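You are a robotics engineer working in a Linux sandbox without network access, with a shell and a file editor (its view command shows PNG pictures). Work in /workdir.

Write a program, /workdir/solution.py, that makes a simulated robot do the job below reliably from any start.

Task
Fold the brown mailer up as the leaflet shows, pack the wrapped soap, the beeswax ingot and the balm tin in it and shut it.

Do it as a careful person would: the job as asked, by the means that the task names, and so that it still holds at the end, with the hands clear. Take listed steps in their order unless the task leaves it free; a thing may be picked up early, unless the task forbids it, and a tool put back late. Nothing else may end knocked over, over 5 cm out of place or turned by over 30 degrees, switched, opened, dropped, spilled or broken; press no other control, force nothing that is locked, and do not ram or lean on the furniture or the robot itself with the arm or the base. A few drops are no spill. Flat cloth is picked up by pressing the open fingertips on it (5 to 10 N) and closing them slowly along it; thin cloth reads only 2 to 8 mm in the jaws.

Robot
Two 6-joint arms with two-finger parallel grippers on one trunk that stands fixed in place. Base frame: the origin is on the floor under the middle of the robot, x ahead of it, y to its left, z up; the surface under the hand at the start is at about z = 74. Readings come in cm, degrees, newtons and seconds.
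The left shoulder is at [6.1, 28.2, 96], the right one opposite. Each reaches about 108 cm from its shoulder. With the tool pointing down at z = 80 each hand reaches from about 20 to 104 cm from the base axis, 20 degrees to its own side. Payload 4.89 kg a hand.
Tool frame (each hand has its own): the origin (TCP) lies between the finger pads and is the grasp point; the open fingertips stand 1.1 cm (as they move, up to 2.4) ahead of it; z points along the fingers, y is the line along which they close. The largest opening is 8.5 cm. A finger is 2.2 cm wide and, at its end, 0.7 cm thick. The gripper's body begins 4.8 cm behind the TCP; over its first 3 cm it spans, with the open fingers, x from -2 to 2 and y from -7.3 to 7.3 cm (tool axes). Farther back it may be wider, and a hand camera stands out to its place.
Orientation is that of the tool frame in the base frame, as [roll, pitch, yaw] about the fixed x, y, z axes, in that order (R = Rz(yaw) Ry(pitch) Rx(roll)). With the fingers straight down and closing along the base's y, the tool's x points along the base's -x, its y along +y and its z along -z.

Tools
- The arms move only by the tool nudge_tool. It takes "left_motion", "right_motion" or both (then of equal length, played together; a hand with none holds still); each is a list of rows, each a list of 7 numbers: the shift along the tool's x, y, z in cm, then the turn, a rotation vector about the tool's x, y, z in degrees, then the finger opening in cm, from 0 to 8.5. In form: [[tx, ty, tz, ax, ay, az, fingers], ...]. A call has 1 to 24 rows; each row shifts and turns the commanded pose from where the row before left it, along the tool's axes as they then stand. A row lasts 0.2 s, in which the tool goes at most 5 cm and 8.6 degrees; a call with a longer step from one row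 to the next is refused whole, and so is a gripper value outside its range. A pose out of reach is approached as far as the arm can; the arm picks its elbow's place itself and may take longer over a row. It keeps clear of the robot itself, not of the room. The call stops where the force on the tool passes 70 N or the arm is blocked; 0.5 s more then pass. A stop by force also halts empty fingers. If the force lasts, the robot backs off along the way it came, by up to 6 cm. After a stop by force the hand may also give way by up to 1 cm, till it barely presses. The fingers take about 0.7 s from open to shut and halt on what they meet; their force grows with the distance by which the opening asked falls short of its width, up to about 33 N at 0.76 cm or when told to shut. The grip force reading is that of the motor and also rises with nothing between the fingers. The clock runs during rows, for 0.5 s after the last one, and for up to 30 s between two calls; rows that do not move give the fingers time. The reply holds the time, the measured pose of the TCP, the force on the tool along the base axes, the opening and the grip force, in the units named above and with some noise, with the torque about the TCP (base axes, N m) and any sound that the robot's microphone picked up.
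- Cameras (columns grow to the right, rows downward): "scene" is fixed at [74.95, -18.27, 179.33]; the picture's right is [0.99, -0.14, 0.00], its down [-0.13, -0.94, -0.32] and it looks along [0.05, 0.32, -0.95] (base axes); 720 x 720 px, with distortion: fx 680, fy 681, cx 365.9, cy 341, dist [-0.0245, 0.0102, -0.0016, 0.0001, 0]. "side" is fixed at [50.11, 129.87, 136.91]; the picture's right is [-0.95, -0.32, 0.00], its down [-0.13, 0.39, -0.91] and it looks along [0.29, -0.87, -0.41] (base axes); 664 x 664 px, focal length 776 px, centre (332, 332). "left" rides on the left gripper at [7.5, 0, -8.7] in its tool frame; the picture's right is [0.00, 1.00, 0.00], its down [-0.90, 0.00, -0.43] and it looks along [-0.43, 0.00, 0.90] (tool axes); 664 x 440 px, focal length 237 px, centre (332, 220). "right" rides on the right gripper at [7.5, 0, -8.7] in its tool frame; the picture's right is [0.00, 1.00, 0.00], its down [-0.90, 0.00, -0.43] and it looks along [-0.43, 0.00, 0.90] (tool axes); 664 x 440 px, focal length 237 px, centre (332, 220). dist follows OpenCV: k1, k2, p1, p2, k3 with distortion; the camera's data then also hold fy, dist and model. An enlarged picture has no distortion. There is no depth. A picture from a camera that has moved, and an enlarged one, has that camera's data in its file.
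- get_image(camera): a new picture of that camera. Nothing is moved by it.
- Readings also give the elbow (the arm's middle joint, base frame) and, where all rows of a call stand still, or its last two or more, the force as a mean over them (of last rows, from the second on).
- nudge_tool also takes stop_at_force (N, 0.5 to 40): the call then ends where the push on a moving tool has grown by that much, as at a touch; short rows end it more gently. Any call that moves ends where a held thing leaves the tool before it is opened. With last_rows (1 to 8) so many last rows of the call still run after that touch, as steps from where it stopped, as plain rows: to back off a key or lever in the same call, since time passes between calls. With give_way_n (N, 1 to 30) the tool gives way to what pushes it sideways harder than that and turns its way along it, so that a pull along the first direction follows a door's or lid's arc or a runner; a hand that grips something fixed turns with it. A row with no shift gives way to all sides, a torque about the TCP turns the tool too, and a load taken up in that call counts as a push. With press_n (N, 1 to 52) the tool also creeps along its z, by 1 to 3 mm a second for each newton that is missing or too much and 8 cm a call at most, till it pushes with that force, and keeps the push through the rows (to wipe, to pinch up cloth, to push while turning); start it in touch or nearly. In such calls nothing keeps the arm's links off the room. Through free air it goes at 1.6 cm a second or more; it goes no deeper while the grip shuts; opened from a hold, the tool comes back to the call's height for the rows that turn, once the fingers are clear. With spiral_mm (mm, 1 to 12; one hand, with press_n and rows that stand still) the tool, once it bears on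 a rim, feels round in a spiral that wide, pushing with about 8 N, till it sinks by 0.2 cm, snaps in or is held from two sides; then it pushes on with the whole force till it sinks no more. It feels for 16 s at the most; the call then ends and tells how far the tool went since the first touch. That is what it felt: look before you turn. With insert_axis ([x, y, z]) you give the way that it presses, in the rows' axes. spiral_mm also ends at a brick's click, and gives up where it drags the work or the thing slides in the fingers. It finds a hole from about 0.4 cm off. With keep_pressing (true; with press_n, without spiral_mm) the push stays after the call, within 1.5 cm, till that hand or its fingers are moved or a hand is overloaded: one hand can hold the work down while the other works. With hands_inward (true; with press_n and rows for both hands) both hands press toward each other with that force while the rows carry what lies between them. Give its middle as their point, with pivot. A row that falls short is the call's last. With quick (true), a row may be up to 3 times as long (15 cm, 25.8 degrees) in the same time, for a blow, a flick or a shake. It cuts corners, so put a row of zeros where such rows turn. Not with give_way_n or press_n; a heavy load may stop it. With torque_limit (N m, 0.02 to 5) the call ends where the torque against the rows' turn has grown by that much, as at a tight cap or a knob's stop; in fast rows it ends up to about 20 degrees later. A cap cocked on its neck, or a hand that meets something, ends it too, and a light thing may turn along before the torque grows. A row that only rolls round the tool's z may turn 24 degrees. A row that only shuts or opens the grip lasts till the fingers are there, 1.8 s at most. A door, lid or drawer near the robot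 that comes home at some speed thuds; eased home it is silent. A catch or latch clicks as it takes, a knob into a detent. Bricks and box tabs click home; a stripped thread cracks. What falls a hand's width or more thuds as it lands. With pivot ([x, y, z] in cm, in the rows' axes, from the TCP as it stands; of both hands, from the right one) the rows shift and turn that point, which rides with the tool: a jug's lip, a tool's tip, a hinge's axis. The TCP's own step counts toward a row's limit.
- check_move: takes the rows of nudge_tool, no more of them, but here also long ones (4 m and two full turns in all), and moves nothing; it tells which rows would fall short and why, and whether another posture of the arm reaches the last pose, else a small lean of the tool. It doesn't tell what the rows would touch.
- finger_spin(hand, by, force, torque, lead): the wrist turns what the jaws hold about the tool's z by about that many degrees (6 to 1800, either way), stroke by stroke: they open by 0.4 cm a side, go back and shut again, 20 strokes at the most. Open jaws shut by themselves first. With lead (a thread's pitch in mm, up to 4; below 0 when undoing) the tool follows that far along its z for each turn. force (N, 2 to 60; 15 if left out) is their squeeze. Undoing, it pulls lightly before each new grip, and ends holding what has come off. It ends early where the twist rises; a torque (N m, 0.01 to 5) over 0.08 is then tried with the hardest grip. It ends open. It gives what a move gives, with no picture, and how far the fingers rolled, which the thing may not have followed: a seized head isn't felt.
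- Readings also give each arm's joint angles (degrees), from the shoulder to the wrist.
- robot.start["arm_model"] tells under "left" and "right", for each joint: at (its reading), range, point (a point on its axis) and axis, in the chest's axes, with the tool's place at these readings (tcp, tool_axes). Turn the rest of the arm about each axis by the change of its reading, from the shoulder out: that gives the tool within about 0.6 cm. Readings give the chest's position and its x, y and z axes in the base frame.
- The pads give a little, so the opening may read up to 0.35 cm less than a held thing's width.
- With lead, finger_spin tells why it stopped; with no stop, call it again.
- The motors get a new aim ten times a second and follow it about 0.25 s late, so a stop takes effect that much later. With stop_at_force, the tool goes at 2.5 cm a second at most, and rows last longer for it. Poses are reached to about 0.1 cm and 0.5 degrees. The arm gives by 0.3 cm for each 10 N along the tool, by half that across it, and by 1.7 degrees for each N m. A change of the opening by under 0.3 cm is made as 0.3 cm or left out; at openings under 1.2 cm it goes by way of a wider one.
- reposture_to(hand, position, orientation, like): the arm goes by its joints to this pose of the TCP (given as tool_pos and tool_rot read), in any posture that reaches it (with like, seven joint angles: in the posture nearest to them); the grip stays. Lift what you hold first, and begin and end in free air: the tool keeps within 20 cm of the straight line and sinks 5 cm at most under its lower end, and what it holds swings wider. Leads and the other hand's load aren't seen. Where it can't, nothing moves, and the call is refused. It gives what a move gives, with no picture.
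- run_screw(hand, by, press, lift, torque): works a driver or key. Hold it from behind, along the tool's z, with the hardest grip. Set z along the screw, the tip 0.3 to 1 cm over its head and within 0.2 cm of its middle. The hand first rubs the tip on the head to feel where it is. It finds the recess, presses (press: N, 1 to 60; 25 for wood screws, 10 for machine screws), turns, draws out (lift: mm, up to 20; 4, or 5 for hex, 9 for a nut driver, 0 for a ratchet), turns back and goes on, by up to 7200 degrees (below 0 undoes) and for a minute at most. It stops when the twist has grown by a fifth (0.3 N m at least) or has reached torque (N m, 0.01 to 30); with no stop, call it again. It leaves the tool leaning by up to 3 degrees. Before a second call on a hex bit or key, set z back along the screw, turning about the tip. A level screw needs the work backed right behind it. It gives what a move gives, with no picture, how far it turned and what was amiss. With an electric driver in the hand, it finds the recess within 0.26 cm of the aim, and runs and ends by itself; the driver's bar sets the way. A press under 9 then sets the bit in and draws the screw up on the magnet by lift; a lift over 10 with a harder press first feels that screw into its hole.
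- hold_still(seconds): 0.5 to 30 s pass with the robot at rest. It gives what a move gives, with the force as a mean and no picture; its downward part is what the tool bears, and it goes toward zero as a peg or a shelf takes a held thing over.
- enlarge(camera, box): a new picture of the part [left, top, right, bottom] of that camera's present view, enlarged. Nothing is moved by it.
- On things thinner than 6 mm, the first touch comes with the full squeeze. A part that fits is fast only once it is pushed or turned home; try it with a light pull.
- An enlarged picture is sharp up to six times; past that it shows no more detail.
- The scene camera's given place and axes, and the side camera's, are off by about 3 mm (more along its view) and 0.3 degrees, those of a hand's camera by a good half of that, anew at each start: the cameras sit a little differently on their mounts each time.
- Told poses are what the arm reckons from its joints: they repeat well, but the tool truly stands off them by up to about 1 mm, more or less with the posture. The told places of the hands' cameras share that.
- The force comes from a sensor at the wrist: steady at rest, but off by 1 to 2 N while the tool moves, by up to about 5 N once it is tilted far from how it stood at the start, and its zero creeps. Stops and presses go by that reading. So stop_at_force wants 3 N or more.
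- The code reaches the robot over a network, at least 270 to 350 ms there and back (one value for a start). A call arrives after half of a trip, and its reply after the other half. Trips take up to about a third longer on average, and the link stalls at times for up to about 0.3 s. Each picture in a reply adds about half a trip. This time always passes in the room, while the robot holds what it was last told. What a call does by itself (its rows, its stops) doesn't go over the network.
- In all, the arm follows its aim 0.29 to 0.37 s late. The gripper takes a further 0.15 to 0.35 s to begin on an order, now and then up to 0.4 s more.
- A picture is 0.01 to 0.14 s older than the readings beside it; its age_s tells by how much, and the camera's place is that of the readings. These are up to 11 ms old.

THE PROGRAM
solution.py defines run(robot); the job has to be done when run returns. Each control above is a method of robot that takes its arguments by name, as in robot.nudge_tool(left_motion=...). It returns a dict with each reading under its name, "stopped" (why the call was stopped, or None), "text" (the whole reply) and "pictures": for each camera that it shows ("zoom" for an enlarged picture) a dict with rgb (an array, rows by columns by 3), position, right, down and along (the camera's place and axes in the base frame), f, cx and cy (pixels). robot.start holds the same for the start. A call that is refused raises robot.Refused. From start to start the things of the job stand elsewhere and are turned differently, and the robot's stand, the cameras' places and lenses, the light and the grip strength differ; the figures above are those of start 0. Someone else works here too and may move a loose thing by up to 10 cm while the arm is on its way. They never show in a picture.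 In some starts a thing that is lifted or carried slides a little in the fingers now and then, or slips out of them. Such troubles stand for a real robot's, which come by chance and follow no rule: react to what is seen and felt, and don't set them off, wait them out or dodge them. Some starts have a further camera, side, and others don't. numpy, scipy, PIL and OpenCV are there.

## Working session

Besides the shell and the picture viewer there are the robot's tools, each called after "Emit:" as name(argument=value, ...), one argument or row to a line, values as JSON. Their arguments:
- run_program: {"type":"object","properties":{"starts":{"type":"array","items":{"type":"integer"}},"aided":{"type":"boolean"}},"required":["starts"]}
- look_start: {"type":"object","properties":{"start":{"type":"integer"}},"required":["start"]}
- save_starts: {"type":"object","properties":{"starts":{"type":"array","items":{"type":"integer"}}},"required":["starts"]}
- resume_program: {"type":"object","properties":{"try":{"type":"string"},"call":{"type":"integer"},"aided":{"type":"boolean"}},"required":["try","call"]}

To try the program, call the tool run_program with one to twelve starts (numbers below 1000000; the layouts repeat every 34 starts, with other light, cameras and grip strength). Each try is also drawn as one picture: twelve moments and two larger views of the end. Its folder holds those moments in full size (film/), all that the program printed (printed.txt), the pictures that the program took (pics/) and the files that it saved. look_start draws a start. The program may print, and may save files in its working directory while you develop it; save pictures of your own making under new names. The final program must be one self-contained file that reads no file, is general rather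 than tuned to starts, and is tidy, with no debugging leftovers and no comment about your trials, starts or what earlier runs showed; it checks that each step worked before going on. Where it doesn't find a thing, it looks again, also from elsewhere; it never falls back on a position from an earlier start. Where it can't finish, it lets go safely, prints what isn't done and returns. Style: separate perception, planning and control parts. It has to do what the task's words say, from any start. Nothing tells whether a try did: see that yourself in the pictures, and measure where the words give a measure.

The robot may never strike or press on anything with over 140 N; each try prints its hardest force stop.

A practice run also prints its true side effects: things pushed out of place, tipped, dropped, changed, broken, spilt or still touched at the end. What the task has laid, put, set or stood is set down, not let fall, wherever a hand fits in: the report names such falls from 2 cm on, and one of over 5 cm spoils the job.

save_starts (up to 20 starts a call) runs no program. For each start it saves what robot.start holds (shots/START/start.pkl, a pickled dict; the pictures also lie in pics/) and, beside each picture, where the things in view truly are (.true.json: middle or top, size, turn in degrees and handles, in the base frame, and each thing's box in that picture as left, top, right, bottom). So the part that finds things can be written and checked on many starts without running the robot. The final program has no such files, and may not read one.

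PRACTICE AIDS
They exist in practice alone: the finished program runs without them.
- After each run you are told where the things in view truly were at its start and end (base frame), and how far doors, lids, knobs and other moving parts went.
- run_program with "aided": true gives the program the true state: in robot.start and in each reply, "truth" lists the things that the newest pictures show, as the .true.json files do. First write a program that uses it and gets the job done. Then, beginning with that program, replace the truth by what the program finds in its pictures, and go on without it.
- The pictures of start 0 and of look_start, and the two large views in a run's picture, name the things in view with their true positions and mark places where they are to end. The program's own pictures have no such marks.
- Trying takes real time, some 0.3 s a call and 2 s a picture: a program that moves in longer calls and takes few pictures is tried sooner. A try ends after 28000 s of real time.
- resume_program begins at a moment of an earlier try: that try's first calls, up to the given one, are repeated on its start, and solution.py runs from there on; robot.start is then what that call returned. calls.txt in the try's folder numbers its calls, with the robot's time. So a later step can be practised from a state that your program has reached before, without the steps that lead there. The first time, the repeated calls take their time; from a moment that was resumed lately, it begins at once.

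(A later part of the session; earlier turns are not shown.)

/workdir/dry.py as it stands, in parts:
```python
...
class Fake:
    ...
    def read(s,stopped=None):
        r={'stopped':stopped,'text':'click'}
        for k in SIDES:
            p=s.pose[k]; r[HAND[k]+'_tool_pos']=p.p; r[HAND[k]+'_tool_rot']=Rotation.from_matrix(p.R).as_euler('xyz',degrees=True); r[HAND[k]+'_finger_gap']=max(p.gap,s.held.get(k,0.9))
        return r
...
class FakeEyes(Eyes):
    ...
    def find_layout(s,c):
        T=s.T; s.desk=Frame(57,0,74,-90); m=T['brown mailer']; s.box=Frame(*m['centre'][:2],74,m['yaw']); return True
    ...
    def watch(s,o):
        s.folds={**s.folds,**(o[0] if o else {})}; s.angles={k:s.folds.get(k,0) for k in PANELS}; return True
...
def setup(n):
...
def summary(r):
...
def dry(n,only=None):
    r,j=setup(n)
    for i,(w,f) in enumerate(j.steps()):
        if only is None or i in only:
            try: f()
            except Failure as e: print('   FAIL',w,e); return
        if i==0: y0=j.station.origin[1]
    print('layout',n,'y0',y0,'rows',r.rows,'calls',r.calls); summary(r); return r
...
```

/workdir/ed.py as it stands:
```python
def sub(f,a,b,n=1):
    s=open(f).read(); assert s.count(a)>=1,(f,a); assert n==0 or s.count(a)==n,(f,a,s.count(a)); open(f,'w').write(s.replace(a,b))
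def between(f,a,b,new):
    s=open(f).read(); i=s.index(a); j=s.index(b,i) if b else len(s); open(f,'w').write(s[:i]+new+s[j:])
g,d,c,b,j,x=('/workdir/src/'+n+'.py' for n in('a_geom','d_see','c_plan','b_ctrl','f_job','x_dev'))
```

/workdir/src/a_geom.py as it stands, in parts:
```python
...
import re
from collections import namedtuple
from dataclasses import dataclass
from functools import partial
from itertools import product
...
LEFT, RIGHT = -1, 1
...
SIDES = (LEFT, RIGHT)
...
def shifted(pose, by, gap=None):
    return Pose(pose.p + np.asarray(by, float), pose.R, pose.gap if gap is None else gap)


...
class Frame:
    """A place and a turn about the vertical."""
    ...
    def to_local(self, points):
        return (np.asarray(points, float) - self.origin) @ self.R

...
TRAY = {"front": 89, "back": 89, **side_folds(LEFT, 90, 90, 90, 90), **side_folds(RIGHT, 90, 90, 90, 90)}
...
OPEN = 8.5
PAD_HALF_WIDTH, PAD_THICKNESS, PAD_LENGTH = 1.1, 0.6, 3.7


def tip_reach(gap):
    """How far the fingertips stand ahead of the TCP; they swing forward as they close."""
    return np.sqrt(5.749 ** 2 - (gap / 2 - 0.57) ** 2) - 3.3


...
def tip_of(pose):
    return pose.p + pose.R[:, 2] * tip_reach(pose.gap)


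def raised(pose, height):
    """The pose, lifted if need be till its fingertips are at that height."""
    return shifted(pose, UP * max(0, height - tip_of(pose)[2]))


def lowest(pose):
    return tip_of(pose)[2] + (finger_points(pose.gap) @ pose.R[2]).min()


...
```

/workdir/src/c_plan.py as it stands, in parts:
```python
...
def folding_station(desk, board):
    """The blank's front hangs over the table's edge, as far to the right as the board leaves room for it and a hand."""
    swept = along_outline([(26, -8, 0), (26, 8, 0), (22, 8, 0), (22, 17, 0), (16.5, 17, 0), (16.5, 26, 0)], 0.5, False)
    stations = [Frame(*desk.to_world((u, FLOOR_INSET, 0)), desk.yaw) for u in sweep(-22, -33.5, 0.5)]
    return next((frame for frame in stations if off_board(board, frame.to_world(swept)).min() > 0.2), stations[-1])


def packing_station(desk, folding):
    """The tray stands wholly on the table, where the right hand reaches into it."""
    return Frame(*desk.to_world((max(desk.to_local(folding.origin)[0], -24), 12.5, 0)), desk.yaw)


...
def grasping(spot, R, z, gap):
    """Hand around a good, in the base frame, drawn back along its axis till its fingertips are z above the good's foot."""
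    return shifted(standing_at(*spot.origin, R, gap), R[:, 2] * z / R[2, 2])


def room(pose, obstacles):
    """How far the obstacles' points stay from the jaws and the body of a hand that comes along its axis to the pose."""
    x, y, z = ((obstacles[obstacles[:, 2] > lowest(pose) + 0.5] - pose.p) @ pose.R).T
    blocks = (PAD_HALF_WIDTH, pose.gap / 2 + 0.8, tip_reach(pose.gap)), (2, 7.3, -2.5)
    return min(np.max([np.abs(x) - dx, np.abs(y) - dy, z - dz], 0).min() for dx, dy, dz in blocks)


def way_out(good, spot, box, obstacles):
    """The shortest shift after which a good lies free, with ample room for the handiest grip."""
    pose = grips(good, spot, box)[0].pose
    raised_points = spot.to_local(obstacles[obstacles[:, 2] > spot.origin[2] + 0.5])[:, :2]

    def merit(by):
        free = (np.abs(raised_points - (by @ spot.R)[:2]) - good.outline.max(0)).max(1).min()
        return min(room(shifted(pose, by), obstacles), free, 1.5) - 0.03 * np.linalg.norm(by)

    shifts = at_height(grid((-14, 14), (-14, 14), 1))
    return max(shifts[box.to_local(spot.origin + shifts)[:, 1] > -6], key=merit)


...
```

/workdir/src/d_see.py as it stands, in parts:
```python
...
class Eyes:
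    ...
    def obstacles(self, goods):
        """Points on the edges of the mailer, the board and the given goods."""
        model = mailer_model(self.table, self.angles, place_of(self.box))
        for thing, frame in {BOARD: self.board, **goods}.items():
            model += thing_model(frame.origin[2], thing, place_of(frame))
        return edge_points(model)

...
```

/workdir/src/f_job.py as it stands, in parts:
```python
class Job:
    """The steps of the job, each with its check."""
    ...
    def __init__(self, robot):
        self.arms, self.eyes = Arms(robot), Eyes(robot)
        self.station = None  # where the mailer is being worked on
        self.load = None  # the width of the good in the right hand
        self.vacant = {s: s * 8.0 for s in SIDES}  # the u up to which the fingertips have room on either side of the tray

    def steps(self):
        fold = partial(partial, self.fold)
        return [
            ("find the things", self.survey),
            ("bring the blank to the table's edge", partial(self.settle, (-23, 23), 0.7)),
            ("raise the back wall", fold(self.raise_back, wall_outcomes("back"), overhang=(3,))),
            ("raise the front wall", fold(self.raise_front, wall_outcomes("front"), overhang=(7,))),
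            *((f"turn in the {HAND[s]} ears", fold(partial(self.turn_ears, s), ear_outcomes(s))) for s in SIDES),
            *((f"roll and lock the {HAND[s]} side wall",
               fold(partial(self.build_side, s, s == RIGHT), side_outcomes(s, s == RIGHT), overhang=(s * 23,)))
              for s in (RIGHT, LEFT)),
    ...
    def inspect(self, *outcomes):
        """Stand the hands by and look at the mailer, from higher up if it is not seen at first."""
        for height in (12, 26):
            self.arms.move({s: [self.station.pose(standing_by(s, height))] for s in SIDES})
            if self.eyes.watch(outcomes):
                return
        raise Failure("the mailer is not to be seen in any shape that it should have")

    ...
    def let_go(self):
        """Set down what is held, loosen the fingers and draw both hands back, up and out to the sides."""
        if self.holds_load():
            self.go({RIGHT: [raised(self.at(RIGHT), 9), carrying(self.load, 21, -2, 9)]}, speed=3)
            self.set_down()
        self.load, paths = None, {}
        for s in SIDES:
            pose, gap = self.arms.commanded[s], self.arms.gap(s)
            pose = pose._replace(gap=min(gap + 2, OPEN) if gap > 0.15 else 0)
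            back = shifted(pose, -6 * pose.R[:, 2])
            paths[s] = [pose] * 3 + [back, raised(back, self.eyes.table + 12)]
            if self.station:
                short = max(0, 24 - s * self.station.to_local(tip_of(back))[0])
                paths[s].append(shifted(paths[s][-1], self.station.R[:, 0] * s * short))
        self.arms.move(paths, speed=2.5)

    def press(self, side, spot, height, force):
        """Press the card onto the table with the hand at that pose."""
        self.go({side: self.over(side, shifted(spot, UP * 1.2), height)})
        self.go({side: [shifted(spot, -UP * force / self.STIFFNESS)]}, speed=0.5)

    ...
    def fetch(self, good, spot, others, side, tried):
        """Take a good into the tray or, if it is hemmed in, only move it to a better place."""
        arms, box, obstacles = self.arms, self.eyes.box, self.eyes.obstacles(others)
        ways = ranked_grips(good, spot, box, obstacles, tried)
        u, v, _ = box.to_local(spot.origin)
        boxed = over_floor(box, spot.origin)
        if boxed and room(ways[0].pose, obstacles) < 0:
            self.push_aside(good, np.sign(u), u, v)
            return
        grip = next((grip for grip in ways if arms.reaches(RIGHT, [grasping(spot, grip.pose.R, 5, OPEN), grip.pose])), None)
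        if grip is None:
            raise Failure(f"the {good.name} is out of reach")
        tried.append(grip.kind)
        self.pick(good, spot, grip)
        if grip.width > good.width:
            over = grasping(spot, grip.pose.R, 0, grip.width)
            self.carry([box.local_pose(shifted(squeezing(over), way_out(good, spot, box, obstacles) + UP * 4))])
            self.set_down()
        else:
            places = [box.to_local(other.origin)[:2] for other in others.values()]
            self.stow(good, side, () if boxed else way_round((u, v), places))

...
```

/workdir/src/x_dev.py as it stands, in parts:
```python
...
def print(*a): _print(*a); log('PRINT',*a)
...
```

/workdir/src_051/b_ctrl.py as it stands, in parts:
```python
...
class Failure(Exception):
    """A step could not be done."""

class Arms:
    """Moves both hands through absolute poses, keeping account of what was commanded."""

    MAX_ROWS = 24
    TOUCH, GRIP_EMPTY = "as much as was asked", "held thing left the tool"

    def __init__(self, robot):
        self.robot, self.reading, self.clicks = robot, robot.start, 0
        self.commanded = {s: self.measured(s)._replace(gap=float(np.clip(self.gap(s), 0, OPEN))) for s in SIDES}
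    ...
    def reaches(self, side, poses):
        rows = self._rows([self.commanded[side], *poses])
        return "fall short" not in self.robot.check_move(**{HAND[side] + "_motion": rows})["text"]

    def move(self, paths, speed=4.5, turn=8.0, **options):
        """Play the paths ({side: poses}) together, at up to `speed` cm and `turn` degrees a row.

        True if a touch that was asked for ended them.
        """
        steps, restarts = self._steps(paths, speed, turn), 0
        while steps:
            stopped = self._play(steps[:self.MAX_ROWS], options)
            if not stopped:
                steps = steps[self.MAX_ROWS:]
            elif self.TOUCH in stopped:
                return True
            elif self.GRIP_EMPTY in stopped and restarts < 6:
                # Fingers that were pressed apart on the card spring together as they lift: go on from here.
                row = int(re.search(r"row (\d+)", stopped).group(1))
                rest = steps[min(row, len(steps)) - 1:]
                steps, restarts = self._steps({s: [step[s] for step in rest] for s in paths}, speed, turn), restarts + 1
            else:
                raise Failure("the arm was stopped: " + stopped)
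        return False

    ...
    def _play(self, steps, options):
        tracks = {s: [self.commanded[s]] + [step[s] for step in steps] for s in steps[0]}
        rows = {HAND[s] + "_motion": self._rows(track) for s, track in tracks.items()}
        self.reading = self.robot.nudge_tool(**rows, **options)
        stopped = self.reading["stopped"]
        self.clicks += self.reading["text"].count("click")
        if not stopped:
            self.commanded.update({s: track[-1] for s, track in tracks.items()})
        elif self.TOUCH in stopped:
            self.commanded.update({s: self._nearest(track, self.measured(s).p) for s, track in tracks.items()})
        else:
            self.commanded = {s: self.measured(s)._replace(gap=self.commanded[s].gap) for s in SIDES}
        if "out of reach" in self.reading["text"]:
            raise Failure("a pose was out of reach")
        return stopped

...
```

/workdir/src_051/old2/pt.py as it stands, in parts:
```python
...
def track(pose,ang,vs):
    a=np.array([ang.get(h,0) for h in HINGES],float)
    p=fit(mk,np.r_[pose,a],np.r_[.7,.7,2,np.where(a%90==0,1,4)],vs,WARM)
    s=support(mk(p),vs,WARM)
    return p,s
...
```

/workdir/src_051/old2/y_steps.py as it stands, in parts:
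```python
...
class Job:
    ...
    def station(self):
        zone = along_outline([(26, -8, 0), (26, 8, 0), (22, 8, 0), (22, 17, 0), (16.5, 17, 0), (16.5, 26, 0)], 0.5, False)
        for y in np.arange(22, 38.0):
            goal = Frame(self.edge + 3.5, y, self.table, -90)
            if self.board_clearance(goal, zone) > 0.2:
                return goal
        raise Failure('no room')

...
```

```bash
cd /workdir; cat > /tmp/e4.py <<'EOF'
exec(open('/workdir/ed.py').read())
between(c,"def room(pose, obstacles):","def way_out(",'''def room(pose, obstacles):
    """How far the obstacles' points stay from a hand that comes along its axis to the pose."""
    x, y, z = ((obstacles[obstacles[:, 2] > lowest(pose) + 0.5] - pose.p) @ pose.R).T
    jaws = 0, PAD_HALF_WIDTH, pose.gap / 2 + 0.8, tip_reach(pose.gap)
    return min(np.max([np.abs(x - middle) - dx, np.abs(y) - dy, z - end], 0).min() for middle, dx, dy, end in (jaws, *HAND_BLOCKS))


''')
sub(g,'''PAD_HALF_WIDTH, PAD_THICKNESS, PAD_LENGTH = 1.1, 0.6, 3.7
''','''PAD_HALF_WIDTH, PAD_THICKNESS, PAD_LENGTH = 1.1, 0.6, 3.7
# Knuckles, wrist and camera in tool axes: middle and half size in x, half size in y, and the z at which they end.
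HAND_BLOCKS = (0, 2, 7.3, -2.5), (0, 7, 6, -9), (8.5, 4, 4, -7.3)
''')
sub(b,'''class Arms:''','''class OutOfReach(Failure):
    """A move ended where the arm could go no farther."""


class Arms:''')
sub(b,'''        stopped = self.reading["stopped"]
''','''        stopped, short = self.reading["stopped"], "out of reach" in self.reading["text"]
''')
sub(b,'''        if not stopped:
            self.commanded.update({s: track[-1] for s, track in tracks.items()})
        elif self.TOUCH in stopped:''','''        if not stopped and not short:
            self.commanded.update({s: track[-1] for s, track in tracks.items()})
        elif not short and self.TOUCH in stopped:''')
sub(b,'''        if "out of reach" in self.reading["text"]:
            raise Failure("a pose was out of reach")''','''        if short:
            raise OutOfReach("a pose was out of reach")''')
between(j,"        self.load, paths = None, {}\n","    def press(self",'''        self.load = None
        for s in SIDES:
            pose, gap = self.arms.commanded[s], self.arms.gap(s)
            pose = pose._replace(gap=min(gap + 2, OPEN) if gap > 0.15 else 0)
            back = shifted(pose, -6 * pose.R[:, 2])
            path = [pose] * 3 + [back, raised(back, self.eyes.table + 12)]
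            if self.station:
                short = max(0, 24 - s * self.station.to_local(tip_of(back))[0])
                path.append(shifted(path[-1], self.station.R[:, 0] * s * short))
            with suppress(OutOfReach):
                self.arms.move({s: path}, speed=2.5)

''')
sub(g,"from collections import namedtuple\n","from collections import namedtuple\nfrom contextlib import suppress\n")
sub(j,"arms.reaches(RIGHT, [grasping(spot, grip.pose.R, 5, OPEN), grip.pose])","arms.reaches(RIGHT, [grasping(spot, grip.pose.R, 14, OPEN), grip.pose])")
sub(j,"        grip = next((grip for grip in ways if arms.reaches(RIGHT, [grasping(spot, grip.pose.R, 14, OPEN), grip.pose])), None)\n",
"        grip = next((grip for grip in ways if arms.reaches(RIGHT, [grasping(spot, grip.pose.R, 13, OPEN), grip.pose])), None)\n")
EOF
python3 /tmp/e4.py; cat > /tmp/t2.py <<'EOF'
import sys; sys.argv=sys.argv[:1]
__name__='x'
exec(open('/workdir/dry.py').read())
_pick=Job.pick; out=[]
def pick(j,good,spot,grip):
    e=j.eyes; ob=e.obstacles({k:v for k,v in e.goods.items() if k is not good})
    R=e.box.R.T@grip.pose.R; lean=np.degrees(np.arcsin(abs(R[2,1])))
    out.append(f"{good.name[-4:]} {grip.kind} az{np.degrees(np.arctan2(-R[1,2],-R[0,2])):.0f} t{np.degrees(np.arccos(-R[2,2])):.0f} side{lean:.0f} room {room(grip.pose,ob):.1f}"); _pick(j,good,spot,grip)
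Job.pick=pick
for n in range(34):
    out.clear(); r,j=setup(n); e=j.eyes; e.find_layout(0); e.desk=Frame(57,0,74,-90); j.station=packing_station(e.desk,folding_station(e.desk,e.board)); e.box=j.station; e.folds=dict(TRAY); e.watch([]); j.inspect(); r.rec.clear()
    try:
        for i in (9,10,11): j.steps()[i][1]()
    except Failure as x: out.append('FAIL '+str(x))
    print(n,' | '.join(out[:4])); summary(r)
EOF
time python3 /tmp/t2.py 2>&1 | cut -c1-170
```

```text
0 soap (0, 20) az-103 t20 side0 room 1.6 | ngot (0, 20) az-103 t20 side0 room 2.2 |  tin (0, 20) az-90 t20 side0 room 2.7
1 soap (0, 20) az-138 t20 side0 room 1.6 | ngot (0, 20) az-138 t20 side0 room 2.2 |  tin (0, 20) az-90 t20 side0 room 25.0
2 soap (0, 20) az4 t20 side0 room 1.6 | ngot (0, 20) az4 t20 side0 room 2.2 |  tin (0, 20) az-90 t20 side0 room 11.3
3 soap (0, 20) az-93 t20 side0 room 1.6 | ngot (0, 20) az-93 t20 side0 room 2.2 |  tin (0, 20) az-90 t20 side0 room 19.9
4 soap (0, 20) az-13 t20 side0 room 1.6 | ngot (0, 20) az-13 t20 side0 room 2.1 |  tin (0, 20) az-90 t20 side0 room 15.1
5 soap (0, 20) az-165 t20 side0 room 1.6 | ngot (0, 20) az-165 t20 side0 room 2.1 |  tin (0, 20) az-90 t20 side0 room 17.8
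6 soap (0, 20) az-140 t20 side0 room 1.6 | ngot (0, 20) az-140 t20 side0 room 2.2 |  tin (0, 20) az-90 t20 side0 room 16.8
7 soap (0, 20) az-60 t20 side0 room 1.6 | ngot (0, 20) az-60 t20 side0 room 2.1 |  tin (0, 20) az-90 t20 side0 room 11.5
8 soap (0, 20) az-44 t20 side0 room 1.6 | ngot (0, 20) az-44 t20 side0 room 2.2 |  tin (0, 20) az-90 t20 side0 room 22.2
9 soap (0, 20) az-69 t20 side0 room 1.5 | ngot (0, 20) az-69 t20 side0 room 2.1 |  tin (0, 20) az-90 t20 side0 room 13.7
10 soap (0, 20) az-1 t20 side0 room 1.5 | ngot (0, 20) az-1 t20 side0 room 2.2 |  tin (0, 20) az-90 t20 side0 room 10.9
11 soap (0, 20) az23 t20 side0 room 1.6 | ngot (0, 20) az-157 t20 side0 room 2.1 |  tin (0, 20) az-90 t20 side0 room 13.5
12 soap (0, 20) az-29 t20 side0 room 1.6 | ngot (0, 20) az-29 t20 side0 room 2.1 |  tin (0, 20) az-90 t20 side0 room 11.5
13 soap (0, 20) az-104 t20 side0 room 0.7 | ngot (0, 20) az-104 t20 side0 room 2.2 |  tin (0, 20) az-90 t20 side0 room 18.0
14 soap (0, 20) az-96 t20 side0 room 1.5 | ngot (0, 20) az-96 t20 side0 room 2.2 |  tin (0, 20) az-90 t20 side0 room 8.0
15 soap (0, 20) az-71 t20 side0 room 1.5 | ngot (0, 20) az-71 t20 side0 room 2.2 |  tin (0, 20) az-90 t20 side0 room 6.9
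16 soap (0, 20) az-130 t22 side5 room 1.2 | ngot (0, 20) az-142 t20 side0 room 2.2 |  tin (0, 20) az-90 t20 side0 room 16.7
17 soap (0, 20) az-9 t20 side0 room 1.5 | ngot (0, 20) az-9 t20 side0 room 2.2 |  tin (0, 20) az-90 t20 side0 room 21.8
18 soap (0, 20) az-86 t20 side0 room 1.6 | ngot (0, 20) az-86 t20 side0 room 2.2 |  tin (0, 20) az-90 t20 side0 room 30.1
19 soap (0, 20) az-112 t23 side4 room 0.2 | ngot (0, 20) az-122 t20 side0 room 2.2 |  tin (0, 20) az-90 t20 side0 room 17.3
20 soap (0, 20) az-63 t20 side0 room 1.6 | ngot (0, 20) az-63 t20 side0 room 2.1 |  tin (0, 20) az-90 t20 side0 room 20.5
21 soap (0, 20) az3 t20 side0 room 1.6 | ngot (0, 20) az3 t20 side0 room 2.2 |  tin (0, 20) az-90 t20 side0 room 17.0
22 soap (0, 20) az-56 t20 side0 room 1.6 | ngot (0, 20) az-56 t20 side0 room 2.2 |  tin (0, 20) az-90 t20 side0 room 10.0
23 soap (0, 20) az-92 t20 side0 room 1.5 | ngot (0, 20) az-92 t20 side0 room 2.2 |  tin (0, 20) az-90 t20 side0 room 2.1
24 soap (0, 20) az-73 t20 side0 room 1.5 | ngot (0, 20) az-73 t20 side0 room 2.2 |  tin (0, 20) az-90 t20 side0 room 14.1
25 soap (0, 20) az-77 t20 side0 room 1.6 | ngot (0, 20) az-77 t20 side0 room 2.2 |  tin (0, 20) az-90 t20 side0 room 10.8
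26 soap (0, 20) az-10 t20 side0 room 1.6 | ngot (0, 20) az-10 t20 side0 room 2.2 |  tin (0, 20) az-90 t20 side0 room 16.4
27 soap (0, 20) az-89 t20 side0 room 1.6 | ngot (0, 20) az-89 t20 side0 room 2.2 |  tin (0, 20) az-90 t20 side0 room 30.3
28 soap (0, 20) az7 t20 side0 room 1.5 | ngot (0, 20) az7 t20 side0 room 2.2 |  tin (0, 20) az-90 t20 side0 room 7.2
29 soap (0, 20) az-8 t20 side0 room 1.6 | ngot (0, 20) az-8 t20 side0 room 2.1 |  tin (0, 20) az-90 t20 side0 room 1.1
30 soap (0, 20) az-75 t20 side0 room 1.6 | ngot (0, 20) az-75 t20 side0 room 2.1 |  tin (0, 20) az-90 t20 side0 room 26.3
31 soap (0, 20) az-92 t20 side0 room 1.6 | ngot (0, 20) az-92 t20 side0 room 2.2 |  tin (0, 20) az-90 t20 side0 room 9.0
32 soap (0, 20) az-3 t20 side0 room 1.5 | ngot (0, 20) az-3 t20 side0 room 2.2 |  tin (0, 20) az-90 t20 side0 room 20.8
33 soap (0, 20) az-105 t20 side0 room 1.6 | ngot (0, 20) az-105 t20 side0 room 2.2 |  tin (0, 20) az-90 t20 side0 room 29.4
real	0m29.459s
user	0m29.245s
sys	0m0.115s
```

```bash
cd /workdir; for r in 057_start205 057_start210 061_start214 061_start221; do echo "-- $r"; grep -B3 -A7 "Setback: the good is not" runs/$r/log.txt | grep -v "let_go\|inspect\|PRINT" | sed 's/  */ /g' | cut -c1-170; done; ./mk dev
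```

```text
-- 057_start205
[217] carry<pick t=500.9 | r [35.2 25.12 5.17] F[0 1 0] g4.8 p15
[218] carry<stow t=504.8 LEFT-TOOL | r [22.99 -1.89 5.18] F[ 0 0 -1] g3.51 p26
[219] carry<stow t=506.0 | r [22.98 -1.88 5.07] F[0 0 0] g0.0 p26
[225] seek<pack t=516.0 | r [28.14 6.97 22.42] F[0 0 0] g8.53 p19
[226] LOOK seek<pack right | soap [24.3 2. ] -0 err 0.1 | ingot [42. 20.1] -49 err 0.3 | tin [47.3 13.7] 0 err 0.1 =0.88 =1.00 =0.93
[227] fetch<pack check_move every row is in reach
[228] pick<fetch t=519.5 | r [24.32 0.2 5.46] F[0 0 0] g7.24 p24
-- 057_start210
[278] carry<pick t=624.2 | r [39.01 17.43 5.13] F[-1 1 -1] g4.92 p9
[279] carry<stow t=627.1 LEFT-TOOL | r [22.9 -1.69 5.17] F[-1 0 0] g1.64 p26
[280] carry<stow t=628.2 | r [22.99 -1.88 5.08] F[0 0 0] g0.0 p26
[286] seek<pack t=638.3 | r [29.56 3.33 22.39] F[-1 0 0] g8.53 p19
[287] LOOK seek<pack right | tin [24.9 -0.8] -1 err 0.1 =1.00
[288] fetch<pack check_move every row is in reach
[289] pick<fetch t=641.7 | r [24.86 -2.67 5.33] F[0 0 0] g7.4 p25
-- 061_start214
[260] pick<fetch t=614.9 | l [-24.1 -9.04 12.2 ] F[ 1 0 -6] g0.0 p-39 | r [32.82 7.43 1.6 ] F[-1 1 0] g3.2 p8
[261] carry<pick t=616.6 LEFT-TOOL | l [-24.1 -9.04 12.2 ] F[ 1 0 -6] g0.0 p-39 | r [34.05 7.39 5.08] F[-2 0 0] g0.0 p8
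[262] carry<pick t=617.8 | l [-24.11 -9.04 12.2 ] F[ 1 0 -6] g0.0 p-39 | r [34.05 7.39 5.05] F[-1 0 0] g0.0 p8
[268] seek<pack t=630.2 | r [26.45 -2.15 22.44] F[ 0 -1 1] g8.52 p25
[269] LOOK seek<pack right | ingot [34.6 7.6] -88 err 0.3 | tin [33.2 15.4] -0 err 0.2 =0.87 =0.99
[270] fetch<pack check_move every row is in reach
[271] pick<fetch t=637.1 | r [36.39 7.68 6.31] F[-1 0 0] g5.52 p6
-- 061_start221
[242] carry<pick t=588.2 | r [44.07 15.49 5.15] F[ 0 0 -1] g3.2 p-2
[243] carry<stow t=593.0 LEFT-TOOL | r [31.49 5.61 5.34] F[ 1 0 -1] g0.0 p17
[244] carry<stow t=595.1 | r [23.04 -2. 5.33] F[ 1 -1 0] g0.0 p26
[250] seek<pack t=605.9 | r [31.52 2.01 22.44] F[1 0 0] g8.52 p18
[251] LOOK seek<pack right | ingot [36.5 10.3] 0 err 0.3 | tin [44.1 23.7] -0 err 0.3 =0.88 =1.00
[252] fetch<pack check_move every row is in reach
[253] pick<fetch t=609.6 | r [36.5 8.5 6.28] F[1 0 0] g5.59 p12
1727 solution.py
```

Emit:
run_program(
  starts=[224,225,226,227,228,229,230,231,232,233,249,254],
  aided=true,
)

```text
start 224: the program ran to its end; ended at 837 s after 347 calls; force stops 0; side effects: none; picture: runs/062_start224/film.png
truly, at the start (base frame, cm): brown mailer middle [71.4, 29.0, 74.1], turned -103.0 degrees; wrapped soap middle [74.2, -4.2, 75.8], turned 27.0 degrees; brown mailer inside top [71.8, 28.9, 74.3], turned -103.0 degrees; beeswax ingot middle [78.0, -11.5, 75.7], turned 27.0 degrees; balm tin middle [81.7, -18.8, 75.7], turned 27.0 degrees; order board middle [78.0, -11.5, 74.4], turned 27.0 degrees; brown mailer left front ear middle [65.0, 43.7, 74.1], turned to -0.0 degrees (shut 90.0, open 0.0); brown mailer left outer wall middle [74.6, 42.4, 74.1], turned to 0.0 degrees (shut 90.0, open 0.0); brown mailer right inner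 wall middle [66.6, 8.4, 74.1], turned to 0.0 degrees (shut 90.0, open 0.0); brown mailer front wall middle [61.9, 31.2, 74.1], turned to 0.0 degrees (shut 90.0, open 0.0); brown mailer left wall top middle [75.5, 46.0, 74.1], turned to 0.0 degrees (shut 90.0, open 0.0); brown mailer left inner wall middle [76.3, 49.6, 74.1], turned to 0.0 degrees (shut 90.0, open 0.0); brown mailer right wall top middle [67.4, 12.0, 74.1], turned to 0.0 degrees (shut 90.0, open 0.0); brown mailer left back ear middle [83.8, 39.3, 74.1], turned to 0.0 degrees (shut 90.0, open 0.0); brown mailer right outer wall middle [68.3, 15.6, 74.1], turned to 0.0 degrees (shut 90.0, open 0.0); brown mailer back wall middle [81.0, 26.7, 74.1], turned to -0.0 degrees (shut 90.0, open 0.0)
truly, at the end (base frame, cm): brown mailer middle [69.5, 24.0, 74.1], turned -90.0 degrees; wrapped soap middle [69.8, 29.9, 75.2], turned 1.0 degrees; brown mailer inside top [69.9, 24.0, 74.3], turned -90.0 degrees; beeswax ingot middle [69.8, 17.7, 75.1], turned 0.0 degrees; balm tin middle [70.9, 23.4, 75.1], turned 28.0 degrees; brown mailer right wall top middle [69.5, 13.9, 81.0], turned to 88.9 degrees (shut 90.0, open 0.0); brown mailer left wall top middle [69.5, 34.0, 80.9], turned to 91.9 degrees (shut 90.0, open 0.0); brown mailer right front ear middle [66.0, 14.0, 77.5], turned to 89.6 degrees (shut 90.0, open 0.0); brown mailer left front ear middle [65.9, 34.0, 77.5], turned to 89.6 degrees (shut 90.0, open 0.0); brown mailer right outer wall middle [69.5, 13.6, 77.6], turned to 89.6 degrees (shut 90.0, open 0.0); brown mailer left outer wall middle [69.5, 34.3, 77.6], turned to 89.6 degrees (shut 90.0, open 0.0); brown mailer right inner wall middle [69.5, 14.3, 77.6], turned to 90.5 degrees (shut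 90.0, open 0.0); brown mailer right lid wing middle [69.6, 14.7, 78.2], turned to 89.1 degrees (shut 90.0, open 0.0); brown mailer left inner wall middle [69.5, 33.6, 77.6], turned to 87.5 degrees (shut 90.0, open 0.0); brown mailer left lid wing middle [69.5, 33.2, 78.2], turned to 89.2 degrees (shut 90.0, open 0.0); brown mailer right back ear middle [73.0, 14.0, 77.4], turned to 89.6 degrees (shut 90.0, open 0.0)
truly, parts that move: brown mailer left front ear turns from 90 (shut) to 0 (open) degrees: -0 at the start, -7.5 to 156.1 on the way, 89.6 at the end; brown mailer left outer wall turns from 90 (shut) to 0 (open) degrees: 0 at the start, 0 to 90.4 on the way, 89.6 at the end; brown mailer right inner wall turns from 90 (shut) to 0 (open) degrees: 0 at the start, 0 to 110.9 on the way, 90.5 at the end; brown mailer front wall turns from 90 (shut) to 0 (open) degrees: 0 at the start, -2.1 to 138.6 on the way, 89.3 at the end; brown mailer left wall top turns from 90 (shut) to 0 (open) degrees: 0 at the start, 0 to 99.3 on the way, 91.9 at the end; brown mailer left inner wall turns from 90 (shut) to 0 (open) degrees: 0 at the start, 0 to 107.2 on the way, 87.5 at the end; brown mailer right wall top turns from 90 (shut) to 0 (open) degrees: 0 at the start, -0.6 to 92.5 on the way, 88.9 at the end; brown mailer left back ear turns from 90 (shut) to 0 (open) degrees: 0 at the start, -1.1 to 151.9 on the way, 89.6 at the end
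The mailer is folded, packed and shut.

start 225: the program ran to its end; ended at 860 s after 359 calls; force stops 0; side effects: none; picture: runs/062_start225/film.png
truly, at the start (base frame, cm): brown mailer middle [76.1, 22.8, 74.1], turned -78.0 degrees; wrapped soap middle [92.6, -16.5, 75.8], turned -87.0 degrees; brown mailer inside top [76.5, 22.9, 74.3], turned -78.0 degrees; beeswax ingot middle [84.5, -16.9, 75.7], turned -87.0 degrees; balm tin middle [76.3, -17.3, 75.7], turned -87.0 degrees; brown mailer left front ear middle [64.0, 33.5, 74.1], turned to -0.0 degrees (shut 90.0, open 0.0); brown mailer front wall middle [66.5, 20.8, 74.1], turned to 0.0 degrees (shut 90.0, open 0.0); order board middle [84.5, -16.9, 74.4], turned -87.0 degrees; brown mailer left outer wall middle [73.3, 36.3, 74.1], turned to 0.0 degrees (shut 90.0, open 0.0); brown mailer left wall top middle [72.5, 39.9, 74.1], turned to 0.0 degrees (shut 90.0, open 0.0); brown mailer right front ear middle [69.2, 8.3, 74.1], turned to -0.0 degrees (shut 90.0, open 0.0); brown mailer left inner wall middle [71.8, 43.5, 74.1], turned to 0.0 degrees (shut 90.0, open 0.0); brown mailer right inner wall middle [80.4, 2.1, 74.1], turned to 0.0 degrees (shut 90.0, open 0.0)
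truly, at the end (base frame, cm): brown mailer middle [69.5, 22.2, 74.1], turned -91.0 degrees; wrapped soap middle [70.2, 28.1, 75.2], turned 180.0 degrees; brown mailer inside top [69.9, 22.2, 74.3], turned -91.0 degrees; beeswax ingot middle [69.6, 15.9, 75.1], turned 175.0 degrees; balm tin middle [71.1, 21.6, 75.1], turned -87.0 degrees; brown mailer right wall top middle [69.3, 12.2, 80.9], turned to 91.6 degrees (shut 90.0, open 0.0); brown mailer left wall top middle [69.7, 32.2, 80.9], turned to 92.1 degrees (shut 90.0, open 0.0); brown mailer left front ear middle [66.2, 32.3, 77.5], turned to 89.6 degrees (shut 90.0, open 0.0); brown mailer right front ear middle [65.7, 12.2, 77.5], turned to 89.6 degrees (shut 90.0, open 0.0); brown mailer right outer wall middle [69.3, 11.8, 77.6], turned to 89.6 degrees (shut 90.0, open 0.0); brown mailer left outer wall middle [69.7, 32.5, 77.6], turned to 89.6 degrees (shut 90.0, open 0.0); brown mailer left inner wall middle [69.7, 31.8, 77.6], turned to 87.3 degrees (shut 90.0, open 0.0); brown mailer right inner wall middle [69.3, 12.5, 77.6], turned to 87.8 degrees (shut 90.0, open 0.0); brown mailer left lid wing middle [69.8, 31.4, 78.2], turned to 89.1 degrees (shut 90.0, open 0.0); brown mailer right lid wing middle [69.4, 12.9, 78.2], turned to 89.1 degrees (shut 90.0, open 0.0); brown mailer right back ear middle [72.8, 12.1, 77.4], turned to 89.6 degrees (shut 90.0, open 0.0)
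truly, parts that move: brown mailer left front ear turns from 90 (shut) to 0 (open) degrees: -0 at the start, -7.4 to 157.4 on the way, 89.6 at the end; brown mailer front wall turns from 90 (shut) to 0 (open) degrees: 0 at the start, -2 to 138.5 on the way, 89.3 at the end; brown mailer left outer wall turns from 90 (shut) to 0 (open) degrees: 0 at the start, 0 to 90.4 on the way, 89.6 at the end; brown mailer left wall top turns from 90 (shut) to 0 (open) degrees: 0 at the start, 0 to 98.9 on the way, 92.1 at the end; brown mailer right front ear turns from 90 (shut) to 0 (open) degrees: -0 at the start, -7.4 to 144 on the way, 89.6 at the end; brown mailer left inner wall turns from 90 (shut) to 0 (open) degrees: 0 at the start, 0 to 105.9 on the way, 87.3 at the end; brown mailer right inner wall turns from 90 (shut) to 0 (open) degrees: 0 at the start, 0 to 106.9 on the way, 87.8 at the end; brown mailer right wall top turns from 90 (shut) to 0 (open) degrees: 0 at the start, -0.8 to 98.3 on the way, 91.6 at the end
Setback: the wrapped soap is no longer where it was seen
The mailer is folded, packed and shut.

start 226: the program ran to its end; ended at 902 s after 372 calls; force stops 0; side effects: none; picture: runs/062_start226/film.png
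truly, at the start (base frame, cm): brown mailer middle [72.8, 23.1, 74.1], turned -62.0 degrees; wrapped soap middle [78.6, -23.9, 75.8], turned -146.0 degrees; brown mailer inside top [73.1, 23.3, 74.3], turned -62.0 degrees; beeswax ingot middle [74.0, -17.1, 75.7], turned -146.0 degrees; balm tin middle [69.3, -10.3, 75.7], turned -146.0 degrees; brown mailer left front ear middle [58.2, 30.0, 74.1], turned to -0.0 degrees (shut 90.0, open 0.0); order board middle [74.0, -17.1, 74.4], turned -146.0 degrees; brown mailer left outer wall middle [66.4, 35.3, 74.1], turned to 0.0 degrees (shut 90.0, open 0.0); brown mailer left wall top middle [64.7, 38.6, 74.1], turned to 0.0 degrees (shut 90.0, open 0.0); brown mailer left inner wall middle [63.0, 41.8, 74.1], turned to 0.0 degrees (shut 90.0, open 0.0); brown mailer front wall middle [64.1, 18.6, 74.1], turned to 0.0 degrees (shut 90.0, open 0.0); brown mailer left back ear middle [75.4, 39.0, 74.1], turned to 0.0 degrees (shut 90.0, open 0.0); brown mailer back wall middle [81.5, 27.7, 74.1], turned to -0.0 degrees (shut 90.0, open 0.0); brown mailer right front ear middle [70.2, 7.2, 74.1], turned to -0.0 degrees (shut 90.0, open 0.0); brown mailer right inner wall middle [82.6, 4.4, 74.1], turned to 0.0 degrees (shut 90.0, open 0.0); brown mailer right outer wall middle [79.2, 10.9, 74.1], turned to 0.0 degrees (shut 90.0, open 0.0)
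truly, at the end (base frame, cm): brown mailer middle [69.4, 22.4, 74.1], turned -91.0 degrees; wrapped soap middle [69.8, 28.4, 75.2], turned 180.0 degrees; brown mailer inside top [69.8, 22.4, 74.3], turned -91.0 degrees; beeswax ingot middle [69.4, 16.2, 75.1], turned 170.0 degrees; balm tin middle [71.0, 21.9, 75.1], turned -146.0 degrees; brown mailer left wall top middle [69.6, 32.4, 80.9], turned to 91.8 degrees (shut 90.0, open 0.0); brown mailer left front ear middle [66.0, 32.5, 77.5], turned to 89.6 degrees (shut 90.0, open 0.0); brown mailer right wall top middle [69.3, 12.4, 80.9], turned to 91.1 degrees (shut 90.0, open 0.0); brown mailer right front ear middle [65.8, 12.5, 77.5], turned to 89.6 degrees (shut 90.0, open 0.0); brown mailer left outer wall middle [69.6, 32.8, 77.6], turned to 89.6 degrees (shut 90.0, open 0.0); brown mailer right outer wall middle [69.3, 12.1, 77.6], turned to 89.6 degrees (shut 90.0, open 0.0); brown mailer left inner wall middle [69.6, 32.1, 77.6], turned to 87.6 degrees (shut 90.0, open 0.0); brown mailer left lid wing middle [69.6, 31.6, 78.2], turned to 89.4 degrees (shut 90.0, open 0.0); brown mailer right inner wall middle [69.3, 12.8, 77.6], turned to 88.3 degrees (shut 90.0, open 0.0); brown mailer right lid wing middle [69.4, 13.2, 78.2], turned to 89.4 degrees (shut 90.0, open 0.0); brown mailer left back ear middle [73.0, 32.4, 77.4], turned to 89.6 degrees (shut 90.0, open 0.0)
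truly, parts that move: brown mailer left front ear turns from 90 (shut) to 0 (open) degrees: -0 at the start, -7.5 to 156.4 on the way, 89.6 at the end; brown mailer left outer wall turns from 90 (shut) to 0 (open) degrees: 0 at the start, 0 to 90.4 on the way, 89.6 at the end; brown mailer left wall top turns from 90 (shut) to 0 (open) degrees: 0 at the start, 0 to 99 on the way, 91.8 at the end; brown mailer left inner wall turns from 90 (shut) to 0 (open) degrees: 0 at the start, 0 to 104.9 on the way, 87.6 at the end; brown mailer front wall turns from 90 (shut) to 0 (open) degrees: 0 at the start, -2.1 to 138.6 on the way, 89.3 at the end; brown mailer left back ear turns from 90 (shut) to 0 (open) degrees: 0 at the start, -1.2 to 153.2 on the way, 89.6 at the end; brown mailer back wall turns from 90 (shut) to 0 (open) degrees: -0 at the start, -1.4 to 138.9 on the way, 91 at the end; brown mailer right front ear turns from 90 (shut) to 0 (open) degrees: -0 at the start, -7.5 to 144.5 on the way, 89.6 at the end
The mailer is folded, packed and shut.

start 227: the program ran to its end; ended at 912 s after 381 calls; force stops 0; side effects: none; picture: runs/062_start227/film.png
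truly, at the start (base frame, cm): brown mailer middle [72.7, 31.6, 74.1], turned -45.0 degrees; wrapped soap middle [85.8, -18.8, 75.8], turned 178.0 degrees; brown mailer inside top [73.0, 31.9, 74.3], turned -45.0 degrees; beeswax ingot middle [86.0, -10.6, 75.7], turned 178.0 degrees; balm tin middle [86.2, -2.4, 75.7], turned 178.0 degrees; brown mailer left front ear middle [56.8, 34.0, 74.1], turned to -0.0 degrees (shut 90.0, open 0.0); order board middle [86.0, -10.6, 74.4], turned 178.0 degrees; brown mailer left wall top middle [60.4, 44.1, 74.1], turned to 0.0 degrees (shut 90.0, open 0.0); brown mailer left outer wall middle [63.1, 41.4, 74.1], turned to 0.0 degrees (shut 90.0, open 0.0); brown mailer left inner wall middle [57.9, 46.7, 74.1], turned to 0.0 degrees (shut 90.0, open 0.0); brown mailer front wall middle [65.7, 24.8, 74.1], turned to 0.0 degrees (shut 90.0, open 0.0); brown mailer left back ear middle [70.6, 47.6, 74.1], turned to 0.0 degrees (shut 90.0, open 0.0); brown mailer back wall middle [79.7, 38.5, 74.1], turned to -0.0 degrees (shut 90.0, open 0.0); brown mailer right front ear middle [74.8, 15.7, 74.1], turned to -0.0 degrees (shut 90.0, open 0.0)
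truly, at the end (base frame, cm): brown mailer middle [69.3, 22.9, 74.1], turned -90.0 degrees; wrapped soap middle [69.7, 29.0, 75.2], turned -179.0 degrees; brown mailer inside top [69.7, 22.9, 74.3], turned -90.0 degrees; beeswax ingot middle [69.4, 16.7, 75.1], turned 177.0 degrees; balm tin middle [70.8, 22.5, 75.1], turned 179.0 degrees; brown mailer left wall top middle [69.4, 33.0, 80.9], turned to 92.2 degrees (shut 90.0, open 0.0); brown mailer left front ear middle [65.8, 33.0, 77.5], turned to 89.6 degrees (shut 90.0, open 0.0); brown mailer left outer wall middle [69.4, 33.3, 77.6], turned to 89.6 degrees (shut 90.0, open 0.0); brown mailer right wall top middle [69.2, 12.9, 81.0], turned to 88.2 degrees (shut 90.0, open 0.0); brown mailer right front ear middle [65.7, 13.0, 77.5], turned to 89.6 degrees (shut 90.0, open 0.0); brown mailer left inner wall middle [69.4, 32.6, 77.6], turned to 87.1 degrees (shut 90.0, open 0.0); brown mailer left lid wing middle [69.4, 32.2, 78.2], turned to 89.3 degrees (shut 90.0, open 0.0); brown mailer right outer wall middle [69.2, 12.6, 77.6], turned to 89.6 degrees (shut 90.0, open 0.0); brown mailer right inner wall middle [69.2, 13.3, 77.6], turned to 91.2 degrees (shut 90.0, open 0.0); brown mailer right lid wing middle [69.3, 13.7, 78.2], turned to 89.1 degrees (shut 90.0, open 0.0); brown mailer left back ear middle [72.8, 32.9, 77.4], turned to 89.6 degrees (shut 90.0, open 0.0)
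truly, parts that move: brown mailer left front ear turns from 90 (shut) to 0 (open) degrees: -0 at the start, -7.1 to 157.3 on the way, 89.6 at the end; brown mailer left wall top turns from 90 (shut) to 0 (open) degrees: 0 at the start, 0 to 98.9 on the way, 92.2 at the end; brown mailer left outer wall turns from 90 (shut) to 0 (open) degrees: 0 at the start, 0 to 90.4 on the way, 89.6 at the end; brown mailer left inner wall turns from 90 (shut) to 0 (open) degrees: 0 at the start, 0 to 109.5 on the way, 87.1 at the end; brown mailer front wall turns from 90 (shut) to 0 (open) degrees: 0 at the start, -1.9 to 138.4 on the way, 89.3 at the end; brown mailer left back ear turns from 90 (shut) to 0 (open) degrees: 0 at the start, -1.1 to 148.8 on the way, 89.6 at the end; brown mailer back wall turns from 90 (shut) to 0 (open) degrees: -0 at the start, -0.8 to 139.5 on the way, 91 at the end; brown mailer right front ear turns from 90 (shut) to 0 (open) degrees: -0 at the start, -7.1 to 147.5 on the way, 89.6 at the end
Setback: the beeswax ingot is no longer where it was seen
The mailer is folded, packed and shut.

start 228: the program ran to its end; ended at 844 s after 346 calls; force stops 0; side effects: none; picture: runs/062_start228/film.png
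truly, at the start (base frame, cm): brown mailer middle [74.5, 23.8, 74.1], turned -46.0 degrees; wrapped soap middle [77.2, -30.1, 75.8], turned -163.0 degrees; brown mailer inside top [74.8, 24.1, 74.3], turned -46.0 degrees; beeswax ingot middle [74.7, -22.3, 75.7], turned -163.0 degrees; balm tin middle [72.3, -14.4, 75.7], turned -163.0 degrees; order board middle [74.7, -22.3, 74.4], turned -163.0 degrees; brown mailer front wall middle [67.4, 17.0, 74.1], turned to 0.0 degrees (shut 90.0, open 0.0); brown mailer left front ear middle [58.6, 26.4, 74.1], turned to -0.0 degrees (shut 90.0, open 0.0); brown mailer left outer wall middle [65.0, 33.7, 74.1], turned to -0.0 degrees (shut 90.0, open 0.0); brown mailer left wall top middle [62.4, 36.4, 74.1], turned to 0.0 degrees (shut 90.0, open 0.0); brown mailer right front ear middle [76.4, 7.8, 74.1], turned to -0.0 degrees (shut 90.0, open 0.0); brown mailer left inner wall middle [59.8, 39.0, 74.1], turned to 0.0 degrees (shut 90.0, open 0.0); brown mailer back wall middle [81.6, 30.6, 74.1], turned to -0.0 degrees (shut 90.0, open 0.0); brown mailer left back ear middle [72.5, 39.8, 74.1], turned to 0.0 degrees (shut 90.0, open 0.0); brown mailer right outer wall middle [84.0, 13.9, 74.1], turned to 0.0 degrees (shut 90.0, open 0.0); brown mailer right wall top middle [86.6, 11.2, 74.1], turned to 0.0 degrees (shut 90.0, open 0.0)
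truly, at the end (base frame, cm): brown mailer middle [69.7, 22.5, 74.1], turned -91.0 degrees; wrapped soap middle [70.2, 28.4, 75.2], turned 179.0 degrees; brown mailer inside top [70.1, 22.5, 74.3], turned -91.0 degrees; beeswax ingot middle [69.8, 15.9, 75.1], turned 173.0 degrees; balm tin middle [71.4, 21.8, 75.1], turned -164.0 degrees; brown mailer left front ear middle [66.4, 32.6, 77.5], turned to 89.6 degrees (shut 90.0, open 0.0); brown mailer left wall top middle [70.0, 32.5, 80.9], turned to 92.1 degrees (shut 90.0, open 0.0); brown mailer right wall top middle [69.5, 12.5, 80.9], turned to 91.4 degrees (shut 90.0, open 0.0); brown mailer right front ear middle [65.9, 12.6, 77.5], turned to 89.6 degrees (shut 90.0, open 0.0); brown mailer left outer wall middle [70.0, 32.9, 77.6], turned to 89.6 degrees (shut 90.0, open 0.0); brown mailer right outer wall middle [69.5, 12.2, 77.6], turned to 89.6 degrees (shut 90.0, open 0.0); brown mailer left inner wall middle [70.0, 32.2, 77.6], turned to 87.3 degrees (shut 90.0, open 0.0); brown mailer left lid wing middle [70.0, 31.8, 78.2], turned to 89.1 degrees (shut 90.0, open 0.0); brown mailer right inner wall middle [69.5, 12.9, 77.6], turned to 88.0 degrees (shut 90.0, open 0.0); brown mailer right lid wing middle [69.6, 13.3, 78.2], turned to 89.1 degrees (shut 90.0, open 0.0); brown mailer left back ear middle [73.5, 32.4, 77.4], turned to 89.6 degrees (shut 90.0, open 0.0)
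truly, parts that move: brown mailer front wall turns from 90 (shut) to 0 (open) degrees: 0 at the start, -2 to 138.8 on the way, 89.3 at the end; brown mailer left front ear turns from 90 (shut) to 0 (open) degrees: -0 at the start, -7.9 to 154.4 on the way, 89.6 at the end; brown mailer left outer wall turns from 90 (shut) to 0 (open) degrees: -0 at the start, -0 to 90.4 on the way, 89.6 at the end; brown mailer left wall top turns from 90 (shut) to 0 (open) degrees: 0 at the start, 0 to 99 on the way, 92.1 at the end; brown mailer right front ear turns from 90 (shut) to 0 (open) degrees: -0 at the start, -7.9 to 145 on the way, 89.6 at the end; brown mailer left inner wall turns from 90 (shut) to 0 (open) degrees: 0 at the start, 0 to 109.8 on the way, 87.3 at the end; brown mailer back wall turns from 90 (shut) to 0 (open) degrees: -0 at the start, -0.8 to 139.4 on the way, 90.9 at the end; brown mailer left back ear turns from 90 (shut) to 0 (open) degrees: 0 at the start, -1.2 to 156 on the way, 89.6 at the end
The mailer is folded, packed and shut.

start 229: the program ran to its end; ended at 915 s after 383 calls; force stops 0; side effects: none; picture: runs/062_start229/film.png
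truly, at the start (base frame, cm): brown mailer middle [78.1, 24.3, 74.1], turned -35.0 degrees; wrapped soap middle [77.9, -27.1, 75.8], turned -167.0 degrees; brown mailer inside top [78.4, 24.6, 74.3], turned -35.0 degrees; beeswax ingot middle [76.1, -19.1, 75.7], turned -167.0 degrees; balm tin middle [74.2, -11.1, 75.7], turned -167.0 degrees; order board middle [76.1, -19.1, 74.4], turned -167.0 degrees; brown mailer left inner wall middle [60.7, 36.3, 74.1], turned to 0.0 degrees (shut 90.0, open 0.0); brown mailer left wall top middle [63.8, 34.2, 74.1], turned to 0.0 degrees (shut 90.0, open 0.0); brown mailer left front ear middle [62.1, 23.7, 74.1], turned to -0.0 degrees (shut 90.0, open 0.0); brown mailer left outer wall middle [66.8, 32.1, 74.1], turned to -0.0 degrees (shut 90.0, open 0.0); brown mailer left back ear middle [73.1, 39.6, 74.1], turned to 0.0 degrees (shut 90.0, open 0.0); brown mailer front wall middle [72.6, 16.2, 74.1], turned to 0.0 degrees (shut 90.0, open 0.0); brown mailer back wall middle [83.7, 32.4, 74.1], turned to -0.0 degrees (shut 90.0, open 0.0); brown mailer right front ear middle [83.2, 9.0, 74.1], turned to -0.0 degrees (shut 90.0, open 0.0); brown mailer left lid wing middle [79.6, 47.0, 74.1], turned to 0.0 degrees (shut 90.0, open 0.0)
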